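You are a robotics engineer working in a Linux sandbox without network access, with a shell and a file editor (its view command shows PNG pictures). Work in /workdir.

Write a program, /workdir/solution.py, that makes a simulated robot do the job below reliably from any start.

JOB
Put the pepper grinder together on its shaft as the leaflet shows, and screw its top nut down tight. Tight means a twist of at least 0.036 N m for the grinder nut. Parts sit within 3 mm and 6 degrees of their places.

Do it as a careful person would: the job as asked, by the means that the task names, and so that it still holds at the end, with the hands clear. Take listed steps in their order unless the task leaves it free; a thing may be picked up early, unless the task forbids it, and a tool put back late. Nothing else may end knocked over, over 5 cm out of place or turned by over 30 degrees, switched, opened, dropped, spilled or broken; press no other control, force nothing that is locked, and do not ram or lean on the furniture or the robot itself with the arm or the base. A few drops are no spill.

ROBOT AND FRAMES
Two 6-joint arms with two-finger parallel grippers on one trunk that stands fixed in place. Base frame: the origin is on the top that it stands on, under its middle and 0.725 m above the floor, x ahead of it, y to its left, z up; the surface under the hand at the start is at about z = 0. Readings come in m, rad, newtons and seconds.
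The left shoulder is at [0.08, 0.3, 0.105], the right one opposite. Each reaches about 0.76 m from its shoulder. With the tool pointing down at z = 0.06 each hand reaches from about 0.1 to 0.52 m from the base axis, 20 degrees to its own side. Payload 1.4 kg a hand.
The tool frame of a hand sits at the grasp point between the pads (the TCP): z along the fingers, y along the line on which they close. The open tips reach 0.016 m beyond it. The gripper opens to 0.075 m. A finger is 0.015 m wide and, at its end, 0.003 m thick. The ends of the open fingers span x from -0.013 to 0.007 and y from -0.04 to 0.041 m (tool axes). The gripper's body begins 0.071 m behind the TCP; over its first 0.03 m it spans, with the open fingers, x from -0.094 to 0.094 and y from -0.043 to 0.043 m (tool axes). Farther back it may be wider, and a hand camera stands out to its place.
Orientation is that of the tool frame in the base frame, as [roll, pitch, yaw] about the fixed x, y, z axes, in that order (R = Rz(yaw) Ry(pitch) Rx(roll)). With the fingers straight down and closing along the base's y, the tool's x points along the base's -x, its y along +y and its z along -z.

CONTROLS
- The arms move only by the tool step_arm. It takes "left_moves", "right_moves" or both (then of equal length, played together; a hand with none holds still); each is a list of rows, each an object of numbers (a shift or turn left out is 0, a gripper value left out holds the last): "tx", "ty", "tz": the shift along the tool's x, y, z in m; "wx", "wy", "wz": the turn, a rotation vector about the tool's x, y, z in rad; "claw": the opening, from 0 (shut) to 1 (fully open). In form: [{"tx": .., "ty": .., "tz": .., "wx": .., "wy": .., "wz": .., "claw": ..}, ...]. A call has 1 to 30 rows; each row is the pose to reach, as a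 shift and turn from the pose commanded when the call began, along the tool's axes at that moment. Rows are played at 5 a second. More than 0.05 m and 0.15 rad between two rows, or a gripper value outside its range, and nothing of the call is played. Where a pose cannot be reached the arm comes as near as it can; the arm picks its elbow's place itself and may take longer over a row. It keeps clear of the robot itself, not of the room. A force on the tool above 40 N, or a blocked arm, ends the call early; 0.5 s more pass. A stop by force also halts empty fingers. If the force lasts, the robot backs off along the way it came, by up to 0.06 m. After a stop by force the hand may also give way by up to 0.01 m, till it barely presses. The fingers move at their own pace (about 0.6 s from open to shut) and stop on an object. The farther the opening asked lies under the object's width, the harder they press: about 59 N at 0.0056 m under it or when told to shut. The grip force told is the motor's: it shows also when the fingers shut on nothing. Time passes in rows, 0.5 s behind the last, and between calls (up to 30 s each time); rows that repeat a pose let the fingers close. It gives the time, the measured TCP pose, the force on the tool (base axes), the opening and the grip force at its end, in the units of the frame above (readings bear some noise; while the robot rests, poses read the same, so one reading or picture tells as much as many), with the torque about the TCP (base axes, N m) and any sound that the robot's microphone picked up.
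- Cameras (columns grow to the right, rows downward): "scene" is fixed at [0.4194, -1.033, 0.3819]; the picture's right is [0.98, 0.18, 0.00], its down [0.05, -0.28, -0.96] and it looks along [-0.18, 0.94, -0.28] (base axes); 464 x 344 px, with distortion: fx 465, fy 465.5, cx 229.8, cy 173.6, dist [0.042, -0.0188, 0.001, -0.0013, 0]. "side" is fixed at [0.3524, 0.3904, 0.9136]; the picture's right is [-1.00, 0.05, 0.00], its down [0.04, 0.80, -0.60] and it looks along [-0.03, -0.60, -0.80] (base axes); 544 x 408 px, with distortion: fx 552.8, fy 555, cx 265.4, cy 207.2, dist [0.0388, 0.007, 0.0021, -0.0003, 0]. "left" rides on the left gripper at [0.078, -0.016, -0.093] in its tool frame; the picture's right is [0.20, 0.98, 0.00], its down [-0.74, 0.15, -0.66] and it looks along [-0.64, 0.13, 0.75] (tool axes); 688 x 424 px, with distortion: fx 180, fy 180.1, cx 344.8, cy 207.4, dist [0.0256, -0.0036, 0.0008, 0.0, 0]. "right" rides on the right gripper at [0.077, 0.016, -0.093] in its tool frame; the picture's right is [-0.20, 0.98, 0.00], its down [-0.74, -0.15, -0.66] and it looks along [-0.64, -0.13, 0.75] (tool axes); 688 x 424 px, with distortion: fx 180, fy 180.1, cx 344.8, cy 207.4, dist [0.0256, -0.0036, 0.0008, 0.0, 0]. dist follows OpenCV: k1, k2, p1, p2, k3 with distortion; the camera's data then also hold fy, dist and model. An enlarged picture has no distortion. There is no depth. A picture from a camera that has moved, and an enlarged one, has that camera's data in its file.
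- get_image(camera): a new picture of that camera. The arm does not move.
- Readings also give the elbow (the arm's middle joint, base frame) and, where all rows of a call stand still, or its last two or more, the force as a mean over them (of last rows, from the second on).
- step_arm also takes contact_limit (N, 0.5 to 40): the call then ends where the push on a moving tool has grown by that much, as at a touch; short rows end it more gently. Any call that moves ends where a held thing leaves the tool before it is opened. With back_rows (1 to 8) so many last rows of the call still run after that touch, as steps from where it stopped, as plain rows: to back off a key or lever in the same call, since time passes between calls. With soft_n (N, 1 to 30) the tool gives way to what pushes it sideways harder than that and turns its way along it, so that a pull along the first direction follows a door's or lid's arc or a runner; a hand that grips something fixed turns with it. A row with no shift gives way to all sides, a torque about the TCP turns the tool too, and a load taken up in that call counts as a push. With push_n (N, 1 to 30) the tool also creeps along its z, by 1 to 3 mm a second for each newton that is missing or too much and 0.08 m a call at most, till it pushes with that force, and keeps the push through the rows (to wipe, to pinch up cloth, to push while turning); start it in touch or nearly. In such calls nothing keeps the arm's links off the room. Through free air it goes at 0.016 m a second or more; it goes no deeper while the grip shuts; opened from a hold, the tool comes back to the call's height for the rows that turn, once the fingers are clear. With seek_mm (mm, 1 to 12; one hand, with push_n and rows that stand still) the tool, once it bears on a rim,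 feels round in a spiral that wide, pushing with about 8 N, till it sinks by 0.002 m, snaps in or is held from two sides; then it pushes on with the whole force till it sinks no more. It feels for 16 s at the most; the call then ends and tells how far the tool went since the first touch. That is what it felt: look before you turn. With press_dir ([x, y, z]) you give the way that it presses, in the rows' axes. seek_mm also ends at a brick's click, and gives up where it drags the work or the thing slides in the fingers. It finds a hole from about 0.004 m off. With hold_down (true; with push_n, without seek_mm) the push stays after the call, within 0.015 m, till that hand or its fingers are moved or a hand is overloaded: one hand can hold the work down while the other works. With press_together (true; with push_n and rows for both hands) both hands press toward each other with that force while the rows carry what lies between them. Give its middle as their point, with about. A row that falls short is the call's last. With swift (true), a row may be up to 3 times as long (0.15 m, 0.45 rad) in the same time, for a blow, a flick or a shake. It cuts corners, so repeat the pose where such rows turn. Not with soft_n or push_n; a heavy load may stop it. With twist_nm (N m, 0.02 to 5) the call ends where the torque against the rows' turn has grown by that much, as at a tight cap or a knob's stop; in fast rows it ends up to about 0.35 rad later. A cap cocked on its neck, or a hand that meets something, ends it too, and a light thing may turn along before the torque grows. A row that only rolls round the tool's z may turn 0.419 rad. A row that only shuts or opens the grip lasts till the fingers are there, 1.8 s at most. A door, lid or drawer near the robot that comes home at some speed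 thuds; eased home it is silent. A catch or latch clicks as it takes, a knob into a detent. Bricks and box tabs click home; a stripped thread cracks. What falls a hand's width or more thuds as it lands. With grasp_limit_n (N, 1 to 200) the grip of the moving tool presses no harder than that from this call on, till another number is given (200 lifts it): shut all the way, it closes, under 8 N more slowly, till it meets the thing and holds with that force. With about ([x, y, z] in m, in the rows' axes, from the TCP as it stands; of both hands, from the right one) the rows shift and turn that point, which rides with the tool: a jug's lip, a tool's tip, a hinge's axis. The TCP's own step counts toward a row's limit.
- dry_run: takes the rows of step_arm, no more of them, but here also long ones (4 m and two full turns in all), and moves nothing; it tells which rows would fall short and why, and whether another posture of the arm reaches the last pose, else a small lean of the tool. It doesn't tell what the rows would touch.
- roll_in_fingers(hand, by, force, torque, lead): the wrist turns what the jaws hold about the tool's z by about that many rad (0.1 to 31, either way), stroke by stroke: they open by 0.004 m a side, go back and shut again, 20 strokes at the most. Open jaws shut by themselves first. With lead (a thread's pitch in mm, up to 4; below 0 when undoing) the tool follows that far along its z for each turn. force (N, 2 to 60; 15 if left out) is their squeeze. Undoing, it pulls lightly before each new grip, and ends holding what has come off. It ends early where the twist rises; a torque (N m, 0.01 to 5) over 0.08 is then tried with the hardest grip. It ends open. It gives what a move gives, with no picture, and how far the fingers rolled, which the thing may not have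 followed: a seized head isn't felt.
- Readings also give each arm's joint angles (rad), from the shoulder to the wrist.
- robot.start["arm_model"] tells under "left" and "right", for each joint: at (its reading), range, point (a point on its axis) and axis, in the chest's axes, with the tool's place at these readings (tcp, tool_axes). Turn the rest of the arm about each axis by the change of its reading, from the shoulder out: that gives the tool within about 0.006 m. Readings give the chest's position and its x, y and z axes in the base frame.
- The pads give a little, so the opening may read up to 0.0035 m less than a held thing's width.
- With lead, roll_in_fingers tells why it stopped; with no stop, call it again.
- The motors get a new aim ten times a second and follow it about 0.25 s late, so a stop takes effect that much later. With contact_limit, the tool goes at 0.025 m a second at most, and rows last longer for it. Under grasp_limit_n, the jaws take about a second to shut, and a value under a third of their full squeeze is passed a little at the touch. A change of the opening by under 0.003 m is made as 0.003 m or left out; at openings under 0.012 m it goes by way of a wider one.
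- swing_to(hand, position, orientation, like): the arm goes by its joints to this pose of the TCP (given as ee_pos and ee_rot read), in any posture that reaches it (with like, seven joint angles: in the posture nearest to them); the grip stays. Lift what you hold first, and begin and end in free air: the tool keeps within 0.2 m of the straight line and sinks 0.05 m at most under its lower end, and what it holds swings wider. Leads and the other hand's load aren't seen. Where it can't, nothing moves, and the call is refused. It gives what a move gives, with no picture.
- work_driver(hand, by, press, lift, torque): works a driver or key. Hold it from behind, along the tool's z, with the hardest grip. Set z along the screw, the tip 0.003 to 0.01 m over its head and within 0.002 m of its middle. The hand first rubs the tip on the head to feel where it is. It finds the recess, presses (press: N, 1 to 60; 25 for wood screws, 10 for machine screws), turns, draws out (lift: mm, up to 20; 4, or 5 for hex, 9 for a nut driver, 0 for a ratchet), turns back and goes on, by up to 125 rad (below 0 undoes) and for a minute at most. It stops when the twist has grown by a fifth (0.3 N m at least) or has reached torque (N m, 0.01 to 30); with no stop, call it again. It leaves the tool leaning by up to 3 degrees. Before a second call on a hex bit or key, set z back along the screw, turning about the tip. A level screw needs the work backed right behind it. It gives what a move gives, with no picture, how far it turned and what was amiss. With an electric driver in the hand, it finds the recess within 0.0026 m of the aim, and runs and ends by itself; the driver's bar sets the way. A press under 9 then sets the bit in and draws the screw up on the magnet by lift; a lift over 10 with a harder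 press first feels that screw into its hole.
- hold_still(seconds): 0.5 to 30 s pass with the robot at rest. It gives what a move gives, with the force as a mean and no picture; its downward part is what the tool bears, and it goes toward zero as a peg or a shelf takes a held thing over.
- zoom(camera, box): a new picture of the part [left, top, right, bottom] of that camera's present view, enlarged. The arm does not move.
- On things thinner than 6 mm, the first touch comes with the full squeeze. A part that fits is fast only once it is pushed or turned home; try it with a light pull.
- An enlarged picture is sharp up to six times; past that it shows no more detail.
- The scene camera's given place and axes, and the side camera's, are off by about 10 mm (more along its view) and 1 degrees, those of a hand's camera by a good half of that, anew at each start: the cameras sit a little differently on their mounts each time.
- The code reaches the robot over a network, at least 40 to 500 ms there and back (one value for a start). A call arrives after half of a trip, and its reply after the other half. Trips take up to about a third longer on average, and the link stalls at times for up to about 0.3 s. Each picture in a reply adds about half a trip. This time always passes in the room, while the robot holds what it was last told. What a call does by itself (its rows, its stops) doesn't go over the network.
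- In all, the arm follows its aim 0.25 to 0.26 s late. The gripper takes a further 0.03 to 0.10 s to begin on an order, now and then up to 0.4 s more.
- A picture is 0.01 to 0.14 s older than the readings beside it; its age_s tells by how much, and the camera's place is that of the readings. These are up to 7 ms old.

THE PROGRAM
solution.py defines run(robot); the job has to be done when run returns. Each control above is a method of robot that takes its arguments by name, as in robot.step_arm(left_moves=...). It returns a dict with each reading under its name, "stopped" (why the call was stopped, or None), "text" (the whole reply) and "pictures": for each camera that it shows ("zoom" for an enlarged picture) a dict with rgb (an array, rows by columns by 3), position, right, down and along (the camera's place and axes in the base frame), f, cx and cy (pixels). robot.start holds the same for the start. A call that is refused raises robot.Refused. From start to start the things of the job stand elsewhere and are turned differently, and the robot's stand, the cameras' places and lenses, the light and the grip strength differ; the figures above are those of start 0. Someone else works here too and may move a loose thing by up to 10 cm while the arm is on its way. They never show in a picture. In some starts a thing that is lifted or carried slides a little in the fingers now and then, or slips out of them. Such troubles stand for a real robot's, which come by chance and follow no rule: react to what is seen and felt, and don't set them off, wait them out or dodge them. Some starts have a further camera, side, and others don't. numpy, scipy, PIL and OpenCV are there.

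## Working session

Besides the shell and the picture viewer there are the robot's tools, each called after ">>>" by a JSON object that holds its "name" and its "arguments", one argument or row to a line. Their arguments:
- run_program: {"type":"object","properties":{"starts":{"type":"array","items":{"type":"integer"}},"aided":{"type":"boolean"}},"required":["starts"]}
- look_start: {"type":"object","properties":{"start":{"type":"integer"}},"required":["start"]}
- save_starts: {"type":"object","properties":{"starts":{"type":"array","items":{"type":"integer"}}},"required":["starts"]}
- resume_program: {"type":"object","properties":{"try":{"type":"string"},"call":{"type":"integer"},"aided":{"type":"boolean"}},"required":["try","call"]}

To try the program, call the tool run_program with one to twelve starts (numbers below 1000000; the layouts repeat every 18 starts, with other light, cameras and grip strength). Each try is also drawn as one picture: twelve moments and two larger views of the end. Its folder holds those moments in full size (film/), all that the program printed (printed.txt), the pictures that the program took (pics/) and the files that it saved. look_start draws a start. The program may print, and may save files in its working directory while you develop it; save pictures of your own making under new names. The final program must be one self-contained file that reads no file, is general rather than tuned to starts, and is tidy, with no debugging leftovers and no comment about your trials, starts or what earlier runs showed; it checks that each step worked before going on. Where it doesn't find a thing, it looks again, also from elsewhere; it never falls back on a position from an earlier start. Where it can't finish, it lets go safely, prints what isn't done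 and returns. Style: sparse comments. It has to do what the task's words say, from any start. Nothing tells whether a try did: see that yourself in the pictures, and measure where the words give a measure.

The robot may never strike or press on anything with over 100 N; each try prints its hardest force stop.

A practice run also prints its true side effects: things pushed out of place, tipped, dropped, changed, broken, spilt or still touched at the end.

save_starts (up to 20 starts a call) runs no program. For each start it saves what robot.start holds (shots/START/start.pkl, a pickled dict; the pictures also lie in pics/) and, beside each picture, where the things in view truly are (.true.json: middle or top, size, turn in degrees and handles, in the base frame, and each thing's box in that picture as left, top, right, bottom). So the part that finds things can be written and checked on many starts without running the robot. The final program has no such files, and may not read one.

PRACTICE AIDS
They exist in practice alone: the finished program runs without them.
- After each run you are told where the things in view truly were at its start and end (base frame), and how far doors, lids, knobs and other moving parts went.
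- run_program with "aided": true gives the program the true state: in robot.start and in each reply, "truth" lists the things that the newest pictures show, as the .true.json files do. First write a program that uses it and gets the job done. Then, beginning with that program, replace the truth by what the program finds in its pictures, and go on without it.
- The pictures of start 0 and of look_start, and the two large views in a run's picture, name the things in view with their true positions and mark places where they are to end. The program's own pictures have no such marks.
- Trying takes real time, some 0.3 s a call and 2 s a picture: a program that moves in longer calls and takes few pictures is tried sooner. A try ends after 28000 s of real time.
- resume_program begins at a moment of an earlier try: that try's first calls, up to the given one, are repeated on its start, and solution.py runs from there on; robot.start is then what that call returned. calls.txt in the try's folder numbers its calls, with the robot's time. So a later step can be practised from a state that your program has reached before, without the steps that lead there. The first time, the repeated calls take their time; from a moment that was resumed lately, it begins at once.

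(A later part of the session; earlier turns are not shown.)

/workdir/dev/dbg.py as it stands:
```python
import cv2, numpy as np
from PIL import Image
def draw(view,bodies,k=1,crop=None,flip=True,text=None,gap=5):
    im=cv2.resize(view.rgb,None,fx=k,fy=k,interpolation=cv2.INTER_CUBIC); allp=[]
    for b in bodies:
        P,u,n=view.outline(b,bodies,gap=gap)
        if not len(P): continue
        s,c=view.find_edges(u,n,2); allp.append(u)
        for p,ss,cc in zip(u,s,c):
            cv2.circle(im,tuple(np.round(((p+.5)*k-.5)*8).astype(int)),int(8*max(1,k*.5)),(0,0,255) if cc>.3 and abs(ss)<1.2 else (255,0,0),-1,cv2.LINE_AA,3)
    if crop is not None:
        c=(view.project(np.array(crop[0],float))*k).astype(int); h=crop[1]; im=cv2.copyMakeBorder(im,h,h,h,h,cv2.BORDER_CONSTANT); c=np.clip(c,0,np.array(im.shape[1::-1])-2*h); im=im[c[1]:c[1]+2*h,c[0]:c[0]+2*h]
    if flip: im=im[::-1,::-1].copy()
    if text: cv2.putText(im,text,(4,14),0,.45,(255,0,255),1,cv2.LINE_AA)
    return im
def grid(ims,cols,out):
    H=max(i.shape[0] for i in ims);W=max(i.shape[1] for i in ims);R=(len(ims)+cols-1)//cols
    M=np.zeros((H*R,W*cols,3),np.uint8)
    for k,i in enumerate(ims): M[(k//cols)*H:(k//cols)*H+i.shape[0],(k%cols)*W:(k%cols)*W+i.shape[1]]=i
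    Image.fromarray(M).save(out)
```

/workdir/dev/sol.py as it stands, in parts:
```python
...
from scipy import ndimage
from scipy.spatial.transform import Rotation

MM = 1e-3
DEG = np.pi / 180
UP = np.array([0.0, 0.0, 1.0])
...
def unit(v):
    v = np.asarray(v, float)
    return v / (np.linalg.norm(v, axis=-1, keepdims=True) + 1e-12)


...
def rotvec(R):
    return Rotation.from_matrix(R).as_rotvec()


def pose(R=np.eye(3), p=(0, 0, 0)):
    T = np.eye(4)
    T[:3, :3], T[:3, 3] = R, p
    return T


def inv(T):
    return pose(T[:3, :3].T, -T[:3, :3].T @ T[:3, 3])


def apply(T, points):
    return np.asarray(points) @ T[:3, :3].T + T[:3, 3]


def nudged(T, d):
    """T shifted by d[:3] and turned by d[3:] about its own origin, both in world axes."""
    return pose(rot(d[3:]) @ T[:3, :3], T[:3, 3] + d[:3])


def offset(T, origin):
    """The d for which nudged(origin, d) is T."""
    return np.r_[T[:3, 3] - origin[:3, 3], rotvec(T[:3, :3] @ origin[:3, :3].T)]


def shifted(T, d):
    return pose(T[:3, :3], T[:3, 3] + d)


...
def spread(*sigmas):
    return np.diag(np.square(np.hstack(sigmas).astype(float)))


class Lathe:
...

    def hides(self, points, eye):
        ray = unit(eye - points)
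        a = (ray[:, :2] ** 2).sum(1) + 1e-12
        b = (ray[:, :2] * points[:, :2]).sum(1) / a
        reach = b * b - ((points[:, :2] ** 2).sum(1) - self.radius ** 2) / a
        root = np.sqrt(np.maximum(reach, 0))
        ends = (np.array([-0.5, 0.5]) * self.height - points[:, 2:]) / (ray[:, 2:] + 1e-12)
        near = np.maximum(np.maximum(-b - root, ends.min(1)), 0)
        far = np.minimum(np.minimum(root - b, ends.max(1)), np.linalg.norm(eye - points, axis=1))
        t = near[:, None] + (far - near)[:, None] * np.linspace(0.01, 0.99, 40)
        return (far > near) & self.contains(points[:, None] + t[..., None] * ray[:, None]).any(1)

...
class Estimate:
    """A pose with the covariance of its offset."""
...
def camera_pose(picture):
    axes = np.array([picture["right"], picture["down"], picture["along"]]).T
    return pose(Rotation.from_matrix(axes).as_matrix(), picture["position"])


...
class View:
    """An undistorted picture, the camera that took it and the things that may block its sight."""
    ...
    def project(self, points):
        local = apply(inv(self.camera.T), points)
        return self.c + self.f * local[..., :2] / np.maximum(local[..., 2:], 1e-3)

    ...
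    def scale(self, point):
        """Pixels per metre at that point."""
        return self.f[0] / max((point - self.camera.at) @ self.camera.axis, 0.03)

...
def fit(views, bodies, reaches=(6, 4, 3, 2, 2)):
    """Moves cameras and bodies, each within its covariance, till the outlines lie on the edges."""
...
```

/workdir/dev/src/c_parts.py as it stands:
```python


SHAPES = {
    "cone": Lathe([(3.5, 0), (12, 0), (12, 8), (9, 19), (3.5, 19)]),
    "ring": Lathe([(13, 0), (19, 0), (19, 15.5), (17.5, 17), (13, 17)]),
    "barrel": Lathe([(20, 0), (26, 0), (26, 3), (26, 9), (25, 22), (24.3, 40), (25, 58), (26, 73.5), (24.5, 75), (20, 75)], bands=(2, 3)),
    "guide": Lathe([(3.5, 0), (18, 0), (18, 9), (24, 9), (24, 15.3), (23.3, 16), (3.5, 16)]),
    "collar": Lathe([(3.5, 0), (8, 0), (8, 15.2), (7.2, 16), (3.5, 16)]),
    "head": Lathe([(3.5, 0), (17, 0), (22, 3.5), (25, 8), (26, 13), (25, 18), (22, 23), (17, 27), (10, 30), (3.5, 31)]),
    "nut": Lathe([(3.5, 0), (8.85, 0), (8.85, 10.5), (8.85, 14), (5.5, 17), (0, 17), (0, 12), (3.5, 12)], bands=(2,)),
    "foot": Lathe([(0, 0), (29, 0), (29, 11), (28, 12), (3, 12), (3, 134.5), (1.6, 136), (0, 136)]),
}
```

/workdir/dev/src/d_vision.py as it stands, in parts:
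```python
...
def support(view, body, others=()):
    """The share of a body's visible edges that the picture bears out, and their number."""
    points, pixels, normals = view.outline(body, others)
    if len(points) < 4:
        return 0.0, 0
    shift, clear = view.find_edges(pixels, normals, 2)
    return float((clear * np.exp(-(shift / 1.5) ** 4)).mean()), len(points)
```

View /workdir/dev/m.png

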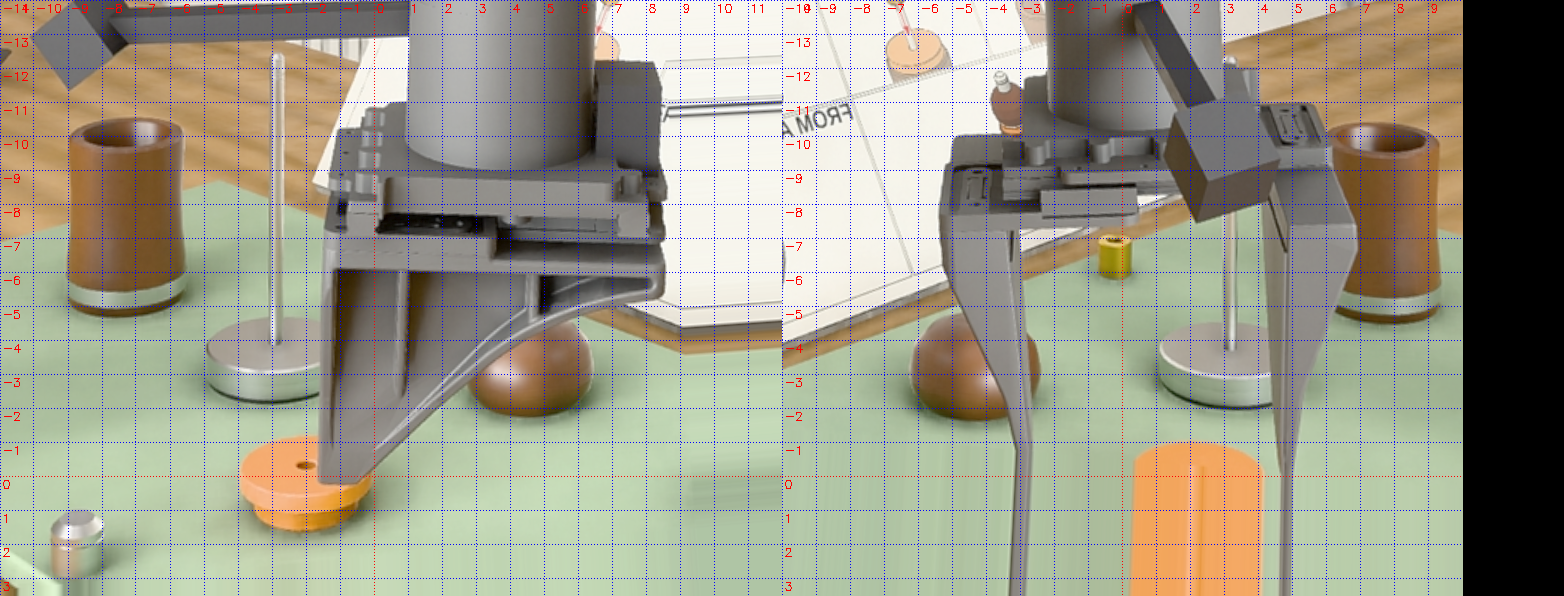

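```bash
cd /workdir
python3 - <<'E'
import re
s=open('dev/src/a_base.py').read()
s=s.replace("from scipy.spatial.transform import Rotation","from scipy.spatial import ConvexHull\nfrom scipy.spatial.transform import Rotation")
s=s.replace('''def pose(R=np.eye(3), p=(0, 0, 0)):
    T = np.eye(4)
    T[:3, :3], T[:3, 3] = R, p
    return T


def inv(T):
    return pose(T[:3, :3].T, -T[:3, :3].T @ T[:3, 3])


def apply(T, points):
    return np.asarray(points) @ T[:3, :3].T + T[:3, 3]
''','''def about(axis, angles):
    """Rotations about the x, y or z axis (0, 1, 2)."""
    i, j = (axis + 1) % 3, (axis + 2) % 3
    R = np.zeros(np.shape(angles) + (3, 3))
    R[..., axis, axis] = 1
    R[..., i, i] = R[..., j, j] = np.cos(angles)
    R[..., j, i] = np.sin(angles)
    R[..., i, j] = -R[..., j, i]
    return R


def pose(R=np.eye(3), p=(0, 0, 0)):
    T = np.zeros(np.broadcast_shapes(np.shape(R)[:-2], np.shape(p)[:-1]) + (4, 4))
    T[..., :3, :3], T[..., :3, 3], T[..., 3, 3] = R, p, 1
    return T


def inv(T):
    R = np.swapaxes(T[..., :3, :3], -1, -2)
    return pose(R, -(R @ T[..., :3, 3:])[..., 0])


def apply(T, points):
    points = np.asarray(points, float)
    if T.ndim > 2 and points.ndim > 1:
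        return points @ np.swapaxes(T[..., :3, :3], -1, -2) + T[..., None, :3, 3]
    return points @ np.swapaxes(T[..., :3, :3], -1, -2) + T[..., :3, 3]
''')
s=s.replace('''    return pose(T[:3, :3], T[:3, 3] + d)''','''    return pose(T[..., :3, :3], T[..., :3, 3] + d)''')
open('dev/src/a_base.py','w').write(s)
s=open('dev/src/b_shapes.py').read()
s=s.replace('''    def hides(self, points, eye):
        ray = unit(eye - points)''','''    def distance(self, points):
        out = np.hypot(points[..., 0], points[..., 1]) - self.radius
        over = np.abs(points[..., 2]) - self.height / 2
        return np.hypot(np.maximum(out, 0), np.maximum(over, 0)) + np.minimum(np.maximum(out, over), 0)

    def hides(self, points, eye):
        ray = unit(eye - points)''')
s+='''

class Hull:
    """A convex body, given by its corners."""

    def __init__(self, corners):
        self.corners = np.array(corners, float)
        hull = ConvexHull(self.corners)
        self.planes = np.unique(hull.equations.round(7), axis=0)
        lines = [(np.delete(hull.simplices[f], k), f, g) for f, row in enumerate(hull.neighbors)
                 for k, g in enumerate(row) if f < g and hull.equations[f, :3] @ hull.equations[g, :3] < 0.9999]
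        self.ends = self.corners[[line[0] for line in lines]]
        self.faces = hull.equations[[line[1:] for line in lines]]

    def distance(self, points):
        return (points @ self.planes[:, :3].T + self.planes[:, 3]).max(-1)

    def hides(self, points, eye):
        a = points @ self.planes[:, :3].T + self.planes[:, 3] + 0.2 * MM
        b = eye @ self.planes[:, :3].T + self.planes[:, 3] + 0.2 * MM
        t = a / np.where(np.abs(a - b) < 1e-12, 1e-12, a - b)
        enter, leave = np.where(a > 0, t, 0).max(-1), np.where(b > 0, t, 1).min(-1)
        return (enter < leave) & ~((a > 0) & (b > 0)).any(-1)

    def edges(self, eye, gap):
        front = self.faces[..., :3] @ eye + self.faces[..., 3] > 0
        rim = np.flatnonzero(front[:, 0] != front[:, 1])
        span = self.ends[:, 1] - self.ends[:, 0]
        counts = np.round(np.linalg.norm(span[rim], axis=1) / gap).astype(int)
        i = np.repeat(rim, counts)
        along = np.hstack([(np.arange(n) + 0.5) / max(n, 1) for n in counts] + [[]])
        return self.ends[i, 0] + along[:, None] * span[i], unit(span[i]), self.faces[i, :, :3].sum(1)


class Union:
    """Several shapes in one frame; only the first `drawn` of them have edges."""

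    def __init__(self, pieces, drawn=None):
        self.pieces, self.drawn = pieces, drawn

    def distance(self, points):
        return np.min([piece.distance(points) for piece in self.pieces], 0)

    def hides(self, points, eye):
        return np.any([piece.hides(points, eye) for piece in self.pieces], 0)

    def edges(self, eye, gap):
        found = [np.vstack(x) for x in zip(*(p.edges(eye, gap) for p in self.pieces[:self.drawn]))]
        seen = ~self.hides(found[0], eye)
        return [x[seen] for x in found]


class Balls:
    def __init__(self, centres, radii):
        self.centres, self.radii = centres, radii

    def distance(self, points):
        squares = (points ** 2).sum(-1)[..., None] + (self.centres ** 2).sum(1) - 2 * points @ self.centres.T
        return (np.sqrt(np.maximum(squares, 0)) - self.radii).min(-1)

    def hides(self, points, eye):
        ray, to = (eye - points)[..., None, :], self.centres - points[..., None, :]
        t = np.clip((to * ray).sum(-1) / (ray * ray).sum(-1), 0, 1)
        return (np.linalg.norm(to - t[..., None] * ray, axis=-1) < self.radii).any(-1)


def box(xs, ys, zs):
    return [(x, y, z) for x in xs for y in ys for z in zs]
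'''
open('dev/src/b_shapes.py','w').write(s)
E
cat >> dev/src/c_parts.py <<'E'

BOARD_TOP = 0.012
BOARD_HALF = np.array([0.22, 0.15])
BOARD = Hull(box((-0.22, 0.22), (-0.15, 0.15), (0.0015, 0.0105))
             + box((-0.2185, 0.2185), (-0.1485, 0.1485), (0, BOARD_TOP)))
SHEET = Hull(box((-0.21, 0.21), (0,), (0,)) + box((-0.21, 0.21), (0.134,), (0.265,))
             + box((-0.21, 0.21), (0.136,), (0.264,)) + box((-0.21, 0.21), (0.002,), (0,)))
LEAFLET = Hull(box((-0.21, 0.21), (0, 0.193), (0,)) + box((-0.21, 0.21), (0.134, 0.137), (0.265,)))

# A finger's cross-sections in the tool frame, in mm: z, its back edge's x, its thickness.
FINGER = np.array([(16, -5, 3), (-10, -28, 7), (-29, -52, 14), (-40, -93, 18), (-48, -93, 21), (-70, -93, 21)]) * MM
FINGER_FRONT = 6.5 * MM
OPENING = 0.075
PALM = Hull(box((-0.094, 0.008), (-0.043, 0.043), (-0.062, -0.2)))


def gripper_shape(width, grow=0.0):
    pieces = [Hull([corner for z, back, thick in FINGER[k:k + 2]
                    for corner in box((back - grow, FINGER_FRONT + grow),
                                      side * (width / 2 + np.array([-grow / 3, thick + grow])), (z + grow,))])
              for k in range(len(FINGER) - 1) for side in (-1, 1)]
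    return Union(pieces + [PALM], drawn=2)


def finger_balls():
    """Balls (x, distance from the inner face, z, radius) that fill a finger."""
    balls = []
    for z in np.array([14.5, 11, 7, 2, -4, -11, -19, -28, -38, -50, -62]) * MM:
        back, thick = (np.interp(-z, -FINGER[:, 0], FINGER[:, k]) for k in (1, 2))
        r = thick / 2
        count = int(np.ceil((FINGER_FRONT - back - 2 * r) / max(2.2 * r, 0.007))) + 1
        balls += [(x, r, z, r) for x in np.linspace(back + r, FINGER_FRONT - r, count)]
    return np.array(balls)


FINGER_BALLS = finger_balls()
PALM_BALLS = np.array([(*p, 0.016) for p in box(np.linspace(-0.079, -0.008, 5), np.linspace(-0.028, 0.028, 4), (-0.08,))]
                      + [(-0.044, 0, z, 0.032) for z in (-0.11, -0.135, -0.165)] + [(-0.082, 0, -0.1, 0.018)])
E
cat > dev/src/e_arm.py <<'E'


SHOULDER = np.array([0.02, 0, 0.105])
UPPER_ARM = np.array([0, 0, 0.264])
FOREARM = np.array([-0.06, 0, 0.245])
WRIST = np.array([0, 0, 0.074])
HAND = np.array([0.044, 0, 0.1663])

# The arm's errors: its base, joint offsets, sag per N m, what changes with posture, the camera's mount.
BASE, ZERO, SAG, DRIFT, MOUNT = (slice(k, k + 6) for k in range(0, 30, 6))
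DRIFT_SIGMA = np.array([0.2, 0.2, 0.2, 0.25, 0.25, 0.25]) * DEG


class Arm:
    """One arm: its kinematics, what is known of its errors, and its motions."""

    def __init__(self, robot, side):
        self.robot, self.side = robot, side
        start = robot.start
        model = start["arm_model"][side]
        self.foot = (np.array(model["point"][0]) + start["chest position"]) * [1, 1, 0]
        limits = np.array(model["range"])[[0, 1, 3, 4, 5, 6]]
        limits[0], limits[4] = np.abs(limits[0]).min() * np.array([-1, 1]), limits[4] - np.pi / 2
        self.low, self.high = limits.T
        self.errors = np.zeros(30)
        self.cov = spread([0.01, 0.01, 0.004], [DEG, DEG, 2 * DEG], [1.5 * DEG] * 6,
                          np.array([1e-3, 0.1, 0.2, 0.6, 0.6, 1e-3]) * DEG, DRIFT_SIGMA,
                          [0.004] * 3, [0.5 * DEG] * 3)
        self.q = None
        self.take(start)
        self.lens = start["pictures"][side]
        self.mount = inv(self.reading) @ camera_pose(self.lens)
        self.load = None

    def links(self, q):
        """The places of shoulder, elbow and wrist pitch, the wrist's frame and the tool's pose."""
        yaw = about(2, q[..., 0])
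        pitches = [yaw @ about(1, q[..., 1:k].sum(-1)) for k in (2, 3, 4)]
        shoulder = self.foot + yaw @ SHOULDER
        elbow = shoulder + pitches[0] @ UPPER_ARM
        pitch = elbow + pitches[1] @ FOREARM
        wrist = pose(pitches[2], pitch + pitches[2] @ WRIST)
        R = pitches[2] @ about(0, q[..., 4]) @ about(2, q[..., 5])
        return shoulder, elbow, pitch, wrist, pose(R, wrist[..., :3, 3] + R @ HAND)

    def solve(self, T):
        """The joint angles for tool poses; a pose beyond reach gets an elbow angle out of range."""
        R = T[..., :3, :3]
        wrist = T[..., :3, 3] - R @ HAND - self.foot
        yaw = np.arctan2(wrist[..., 1], wrist[..., 0])
        M = about(2, -yaw) @ R
        pitch = np.arctan2(M[..., 0, 2], M[..., 2, 2]) % (2 * np.pi)
        out = np.hypot(wrist[..., 0], wrist[..., 1]) - WRIST[2] * np.sin(pitch) - SHOULDER[0]
        up = wrist[..., 2] - WRIST[2] * np.cos(pitch) - SHOULDER[2]
        a, b = UPPER_ARM[2], np.linalg.norm(FOREARM)
        bend = np.arccos(np.clip((out ** 2 + up ** 2 - a * a - b * b) / (2 * a * b), -1, 1))
        shoulder = np.arctan2(out, up) - np.arctan2(b * np.sin(bend), a + b * np.cos(bend))
        elbow = bend + np.arctan2(-FOREARM[0], FOREARM[2])
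        return np.stack([yaw, shoulder, elbow, pitch - shoulder - elbow,
                         -np.arcsin(np.clip(M[..., 1, 2], -1, 1)), np.arctan2(M[..., 1, 0], M[..., 1, 1])], -1)

    def slack(self, q):
        """How far the joints are from their ends and the arm from being stretched out."""
        return np.minimum(np.minimum(q - self.low, self.high - q).min(-1), q[..., 2] - 0.42)

    def bent(self, q, errors):
        shoulder, elbow, pitch, wrist, tool = self.links(q)
        hand = apply(tool, [-HAND[0], 0, -0.085])
        out = about(2, q[..., 0])[..., :, 0]
        weights = ((elbow, 12.0), (pitch, 8.0), (wrist[..., :3, 3], 5.0), (hand, 7.0))
        torque = np.zeros_like(q)
        for k, joint in enumerate((shoulder, elbow, pitch)):
            torque[..., k + 1] = sum(w * ((p - joint) * out).sum(-1) for p, w in weights[k:])
        torque[..., 4] = 7.0 * (np.cross(hand - wrist[..., :3, 3], -UP) * wrist[..., :3, 0]).sum(-1)
        return errors[ZERO] + errors[DRIFT] + errors[SAG] * (torque - [0, 6, 5, 0, 0, 0])

    def stand(self, errors):
        return nudged(pose(p=self.foot), errors[BASE]) @ pose(p=-self.foot)

    def tool_at(self, q, errors=None):
        """The true pose of the tool at these joint readings."""
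        errors = self.errors if errors is None else errors
        return self.stand(errors) @ self.links(q + self.bent(q, errors))[-1]

    def joints_for(self, T):
        """The joint readings at which the tool truly has this pose."""
        q = self.solve(inv(self.stand(self.errors)) @ T)
        return q - self.bent(q - self.bent(q, self.errors), self.errors)

    def camera_at(self, q, errors=None):
        errors = self.errors if errors is None else errors
        return self.tool_at(q, errors) @ nudged(np.eye(4), errors[MOUNT]) @ self.mount

    @property
    def tool(self):
        return self.tool_at(self.q)

    def sensitivity(self):
        here = self.camera_at(self.q)
        return np.array([offset(self.camera_at(self.q, self.errors + 1e-5 * d), here) for d in np.eye(30)]).T / 1e-5

    def camera(self):
        H = self.sensitivity()
        return Estimate(self.camera_at(self.q), H @ self.cov @ H.T + spread([0.15 * MM] * 3, [0.04 * DEG] * 3))

    def learn(self, seen):
        """Corrects the errors by a camera pose that was fitted, starting from self.camera()."""
        H, expected = self.sensitivity(), self.camera()
        gain = self.cov @ H.T @ np.linalg.inv(expected.cov)
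        for _ in range(2):
            self.errors = self.errors + gain @ (offset(seen.T, self.camera_at(self.q)))
        self.cov = self.cov - gain @ (expected.cov - seen.cov) @ gain.T

    def take(self, reply):
        """Takes over the readings of a reply."""
        turn = Rotation.from_euler("xyz", reply[self.side + "_ee_rot"]).as_matrix()
        self.reading = pose(turn, reply[self.side + "_ee_pos"])
        self.width = reply[self.side + "_width"]
        self.squeeze = reply[self.side + "_finger_force"]
        q = self.solve(self.reading)
        if self.q is not None:
            keep = np.ones(30)
            keep[DRIFT] = np.exp(-np.linalg.norm(q - self.q) / 1.5)
            self.errors = self.errors * keep
            self.cov = self.cov * np.outer(keep, keep)
            self.cov[DRIFT, DRIFT] += np.diag((1 - keep[DRIFT] ** 2) * DRIFT_SIGMA ** 2)
        self.q = q

    def balls(self, q, width, coarse=False):
        """Centres and radii of balls that cover the arm, the hand and the fingers, in this order."""
        shoulder, elbow, pitch, wrist, tool = self.links(q + self.bent(q, self.errors))
        along = np.linspace(0, 1, 6)[:, None]
        centres = [shoulder[..., None, :] + along[2:] * (elbow - shoulder)[..., None, :],
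                   elbow[..., None, :] + along * (pitch - elbow)[..., None, :] + 0.03 * np.sin(np.pi * along) * UP,
                   apply(wrist, [[-0.04, 0, 0], [-0.065, 0, 0]])]
        radii = [0.045, 0.045, 0.055, 0.065, 0.065, 0.06, 0.05, 0.045, 0.045, 0.045, 0.036, 0.036]
        eye = self.mount[:3, 3] - 0.012 * self.mount[:3, 2]
        stalk = np.c_[eye + np.linspace(0.2, 0.8, 6)[:, None] * ([-HAND[0], 0, -0.115] - eye), np.full(6, 0.008)]
        if coarse:
            hand = np.r_[[(*eye, 0.02), (-0.044, 0, -0.085, 0.07), (-0.044, 0, -0.15, 0.035)], stalk[::2],
                         [(x, side * (width / 2 + 0.004), z, r) for side in (-1, 1) for x, z, r in
                          ((-0.002, 0.004, 0.015), (-0.016, -0.022, 0.026), (-0.06, -0.045, 0.035))]]
        else:
            fingers = [(FINGER_BALLS + [0, width / 2, 0, 0]) * [1, side, 1, 1] for side in (-1, 1)]
            hand = np.vstack([[(*eye, 0.017)], stalk, PALM_BALLS, *fingers])
        centres = np.concatenate(centres + [apply(tool, hand[:, :3])], -2)
        return apply(self.stand(self.errors), centres), np.r_[radii, hand[:, 3]]

    def command(self, rows, **options):
        reply = self.robot.step_arm(**{self.side + "_moves": rows}, **options)
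        self.take(reply)
        return reply["stopped"]

    def play(self, path, rest=0, claw=None, **options):
        """Runs through these joint readings, one row each. Returns why it stopped early, if it did."""
        poses = self.links(np.asarray(path))[-1]
        origin = self.reading
        while len(poses):
            steps = inv(origin) @ poses[:30 - rest]
            values = np.c_[steps[:, :3, 3], rotvec(steps[:, :3, :3])]
            count = int(np.argmax(np.r_[np.linalg.norm(values[:, 3:], axis=1) > 2.5, True]))
            rows = [dict(zip(("tx", "ty", "tz", "wx", "wy", "wz"), map(float, v))) for v in values[:count]]
            if claw is not None:
                rows[0]["claw"] = float(np.clip(claw / OPENING, 0, 1))
            origin, poses = poses[count - 1], poses[count:]
            stopped = self.command(rows + rows[-1:] * (0 if len(poses) else rest), **options)
            if stopped:
                return stopped
        return None

    def swing(self, q, speed=0.035, **options):
        """Goes straight in joint space."""
        path = np.linspace(self.q, q, 40)
        poses = self.links(path)[-1]
        steps = inv(poses[:-1]) @ poses[1:]
        pace = np.maximum(np.linalg.norm(steps[:, :3, 3], axis=1) / speed,
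                          np.linalg.norm(rotvec(steps[:, :3, :3]), axis=1) / 0.13).max()
        return self.play(np.linspace(self.q, q, int(pace * 39) + 2)[1:], **options)

    def line(self, T, speed=0.02, start=None):
        """Joint readings along the straight line to a true tool pose."""
        start = self.tool if start is None else start
        d = offset(T, start)
        count = int(max(np.linalg.norm(d[:3]) / speed, np.linalg.norm(d[3:]) / 0.1)) + 1
        return self.joints_for(np.array([nudged(start, d * (k + 1) / count) for k in range(count)]))

    def move(self, T, speed=0.02, **options):
        return self.play(self.line(T, speed), **options)

    def settle(self, T, within=0.5 * MM, tries=4):
        """Corrects the pose till the readings agree with it."""
        for _ in range(tries):
            d = offset(T, self.tool)
            if np.linalg.norm(d[:3]) < within and np.linalg.norm(d[3:]) < 0.7 * DEG:
                break
            self.move(T, rest=1)

    def set_claw(self, width, **options):
        return self.command([{"claw": float(np.clip(width / OPENING, 0, 1))}], **options)
E
cat > dev/src/f_space.py <<'E'


POST = Balls(np.array([(0, 0, 0.02), (0.005, 0, 0.07)] + [(0.22 * z, 0, z) for z in np.arange(0.12, 0.7, 0.04)]),
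             np.array([0.06, 0.05] + [0.035] * 15))


class Space:
    """What one arm has to keep clear of: bodies, each with the room it is given."""

    def __init__(self, arm, bodies, width, load=None):
        self.arm, self.bodies, self.width, self.load = arm, bodies, width, load

    def clearance(self, q):
        q = np.atleast_2d(q)
        if len(q) > 300:
            return np.hstack([self.clearance(q[k:k + 300]) for k in range(0, len(q), 300)])
        centres, radii = self.arm.balls(q, self.width)
        if self.load is not None:
            inside = np.linspace(-1, 1, 3) * max(self.load.shape.height / 2 - self.load.shape.radius / 2, 0)
            held = apply(self.arm.tool_at(q) @ self.load.T, inside[:, None] * UP)
            centres, radii = np.concatenate([centres, held], 1), np.r_[radii, [1.15 * self.load.shape.radius] * 3]
        free = (centres[..., 2] - radii).min(1)
        for body, room in self.bodies:
            free = np.minimum(free, (body.shape.distance(apply(inv(body.T), centres)) - radii).min(1) - room)
        return free

    def open_between(self, a, b, margin):
        """Whether the joint-space line is clear; near its ends it may be as tight as they are."""
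        count = int(np.abs(b - a).max() / 0.03) + 3
        free = self.clearance(np.linspace(a, b, count))
        run = np.linspace(0, np.abs(b - a).max(), count) * 0.03
        need = np.minimum(np.minimum(free[0] + run, free[-1] + run[::-1]) - 1.5 * MM, margin)
        return bool((free >= need).all())

    def route(self, goal, margin=0.025):
        """Joint-space corners from the arm's posture to the goal, or None."""
        start = self.arm.q
        if self.open_between(start, goal, margin):
            return [goal]
        random = np.random.default_rng(0)
        low, high = np.minimum(start, goal) - [0.7, 1.0, 0.8, 0.7, 0.4, 0.6], np.maximum(start, goal) + [0.7, 0.2, 0.6, 0.3, 0.4, 0.6]
        near = [q + random.normal(0, 0.2, (60, 6)) - [0, 0.2, 0, 0, 0, 0] for q in (start, goal)]
        stops = np.vstack(near + [random.uniform(low, high, (160, 6))])
        stops = stops[self.arm.slack(stops) > 0.05]
        stops = np.vstack([start, goal, stops[self.clearance(stops) > margin]])
        length = np.linalg.norm((stops[:, None] - stops) * [1, 1, 1, 0.7, 0.6, 0.4], axis=2) + 0.15
        checked = set()
        for _ in range(400):
            cost, before = csgraph.dijkstra(length, indices=1, return_predecessors=True)
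            if not np.isfinite(cost[0]):
                break
            corners = [0]
            while corners[-1] != 1:
                corners.append(before[corners[-1]])
            for leg in zip(corners, corners[1:]):
                if leg not in checked and not self.open_between(*stops[list(leg)], margin):
                    length[leg] = length[leg[::-1]] = 0
                    break
                checked.add(leg)
            else:
                return list(stops[corners[1:]])
        return None
E
sed -i 's/^from scipy.spatial import ConvexHull/from scipy.sparse import csgraph\nfrom scipy.spatial import ConvexHull/' dev/src/a_base.py
cat dev/src/*.py > dev/sol.py
cat > dev/t1.py <<'E'
import sys; sys.path.insert(0,'dev')
from sol import *
import pickle, dbg, glob, json, time
np.set_printoptions(precision=3,suppress=True,linewidth=200)
class R: pass
def truth(i):
    th={}
    for f in glob.glob(f'shots/{i}/pics/*.true.json'):
        for t in json.load(open(f))['things']: th[t['name']]=t
    return th
if __name__=='__main__':
  ims=[]
  for i,cam in [(0,'scene'),(9,'side'),(3,'side'),(4,'scene'),(16,'side'),(10,'scene')]:
    r=R(); r.start=pickle.load(open(f'shots/{i}/start.pkl','rb')); th=truth(i)
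    p=r.start['pictures'][cam]; v=View(p,Estimate(camera_pose(p))); b=th['grinder board']; l=th['grinder leaflet']
    B=Estimate(pose(about(2,b['yaw']*DEG),b['centre'][:2]+[0]),None,BOARD); L=Estimate(pose(about(2,l['yaw']*DEG),l['centre'][:2]+[0])@pose(p=[0,-.0965,0]),None,SHEET)
    v.camera.cov=spread([.01]*3,[DEG]*3); fit([v],[B],(12,8,5,3,2))
    im=dbg.draw(v,[B,L],flip=False)
    for s in('left','right'):
        a=Arm(r,s); 
        if i==0: print(a.q,r.start[s+'_joint angles'],np.abs(a.links(a.q)[-1]-a.reading).max(),a.low,a.high)
        c,rr=a.balls(a.q,.075)
        for cc,x in zip(c,rr): cv2.circle(im,tuple(v.project(cc).astype(int)),int(x*v.scale(cc)),(0,255,255),1)
    for cc,x in zip(POST.centres,POST.radii): cv2.circle(im,tuple(v.project(cc).astype(int)),int(x*v.scale(cc)),(255,255,0),1)
    ims.append(im)
  print(len(rr)); dbg.grid(ims,3,'dev/m.png')
E
python3 dev/t1.py
```

```text
[-0.003  0.434  1.27   1.435  0.004 -0.005] [0.003, 0.435, 0.0, 1.269, 1.436, 1.567, 0.007] 3.0964814046186007e-16 [-2.583 -1.536  0.035 -1.536 -1.536 -2.059] [2.583 2.059 3.054 1.536 1.536 2.059]
[ 0.004  0.435  1.271  1.431 -0.004  0.006] [0.003, 0.435, 0.0, 1.271, 1.431, 1.567, 0.007] 1.1102230246251565e-16 [-2.583 -1.536  0.035 -1.536 -1.536 -2.059] [2.583 2.059 3.054 1.536 1.536 2.059]
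139
```

View /workdir/dev/m.png

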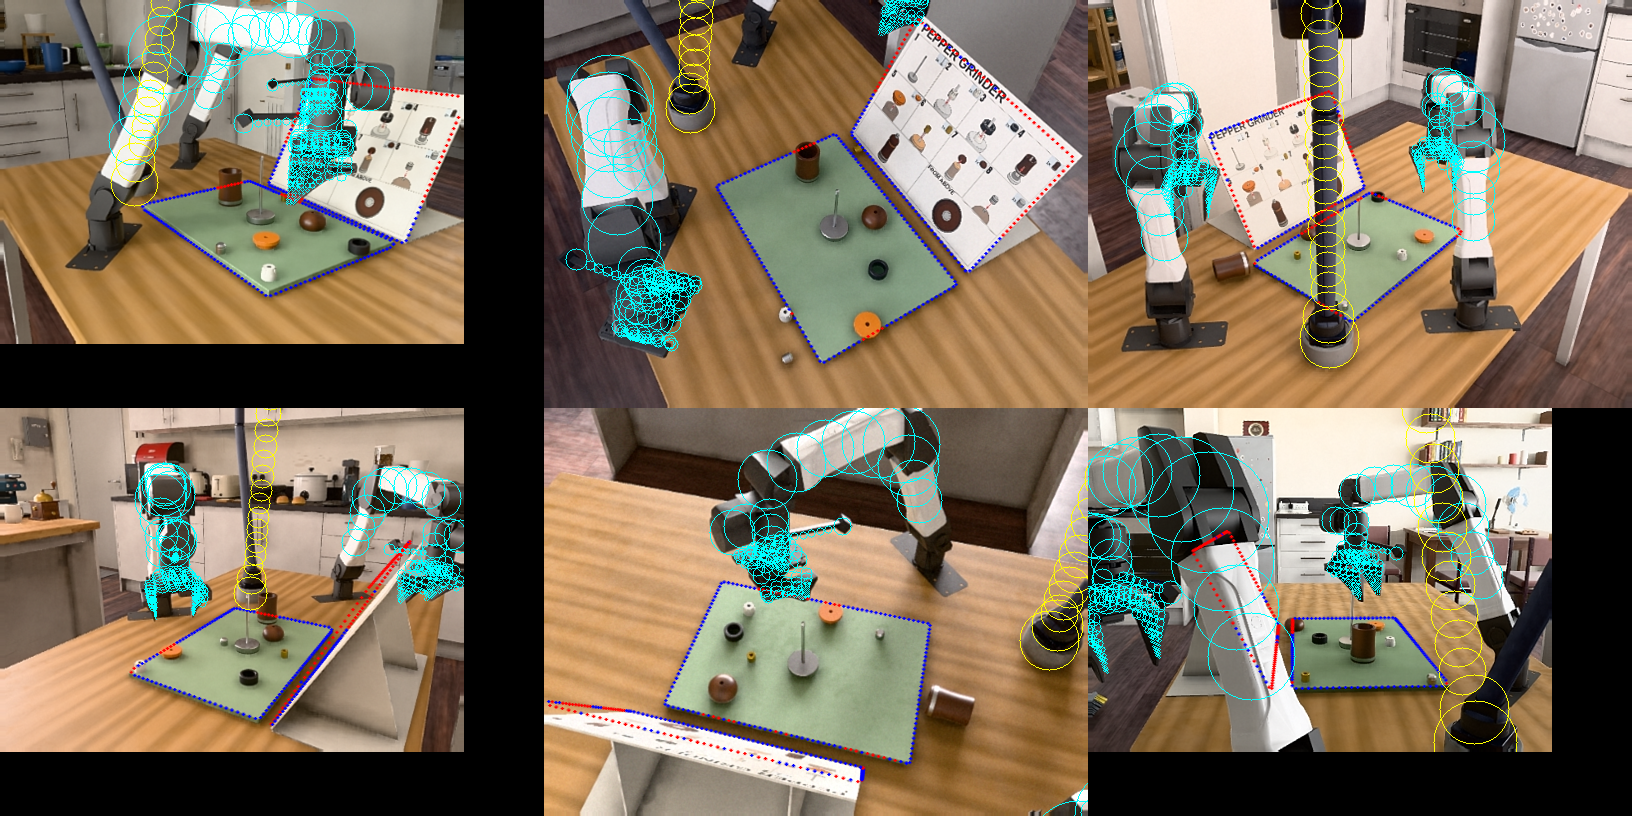

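```bash
cd /workdir
cat > dev/t2.py <<'E'
from t1 import *
cases=[(0,'scene'),(9,'side'),(9,'scene'),(3,'side'),(4,'side'),(16,'side'),(13,'side'),(17,'side'),(14,'scene'),(1,'scene'),(6,'side'),(12,'side')]
V=[]
for i,cam in cases:
    st=pickle.load(open(f'shots/{i}/start.pkl','rb')); th=truth(i)
    p=st['pictures'][cam]; v=View(p,Estimate(camera_pose(p))); b=th['grinder board']; l=th['grinder leaflet']
    B=Estimate(pose(about(2,b['yaw']*DEG),b['centre'][:2]+[0]),None,BOARD)
    v.camera.cov=spread([.01]*3,[DEG]*3); fit([v],[B],(12,8,5,3,2)); v.camera.cov=None; V.append((v,l))
for back in [.134,.145,.153,.16,.17,.18,.193]:
    S=Hull(box((-0.21, 0.21), (0,.002), (0,)) + box((-0.21, 0.21), (back,back+.002), (0.265,))); s=[];d=[]
    for v,l in V:
        T=pose(about(2,l['yaw']*DEG),l['centre'][:2]+[0])@pose(p=[0,-.0965,0]); L=Estimate(T,spread(.002,.002,.001,[.1*DEG]*2,.4*DEG),S); fit([v],[L],(4,3,2)); s.append(support(v,L)[0]); d.append((inv(T)@L.T)[:3,3])
    print(back,np.mean(s).round(3),np.mean(d,0)*1e3)
E
python3 dev/t2.py
```

```text
0.134 0.542 [0.222 0.698 0.018]
0.145 0.656 [-0.029  0.136  0.47 ]
0.153 0.614 [-0.69   0.036  0.051]
0.16 0.601 [-0.867 -0.444  0.294]
0.17 0.512 [-0.882 -0.288  0.407]
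0.18 0.468 [-0.88  -0.228  0.607]
0.193 0.433 [-0.697 -0.256  0.64 ]
```

```bash
cd /workdir; ls; ls dev dev/src runs; wc -l dev/src/*
```

```text
dev
pics
runs
shots
solution.py
start0
dev:
build.sh
calib1.py
calib2.py
dbg.py
exp1.py
exp2.py
exp3.py
geo.pkl
geo1.py
geo2.py
geo3.py
kin.py
m.png
m2.png
mont.py
ov_left_0.png
ov_left_1.png
ov_right_0.png
ov_right_1.png
ov_scene_0.png
ov_scene_1.png
ov_side_0.png
ov_side_1.png
overview.py
sol.py
src
t1.py
t2.py
ws.py
xlib.py

dev/src:
a_base.py
b_shapes.py
c_parts.py
d_vision.py
e_arm.py
f_space.py

runs:
002_start9
003_start13
004_start0
005_start0
006_start0
006_start18
006_start36
007_start0
   95 dev/src/a_base.py
  141 dev/src/b_shapes.py
   50 dev/src/c_parts.py
  160 dev/src/d_vision.py
  199 dev/src/e_arm.py
   62 dev/src/f_space.py
  707 total
```

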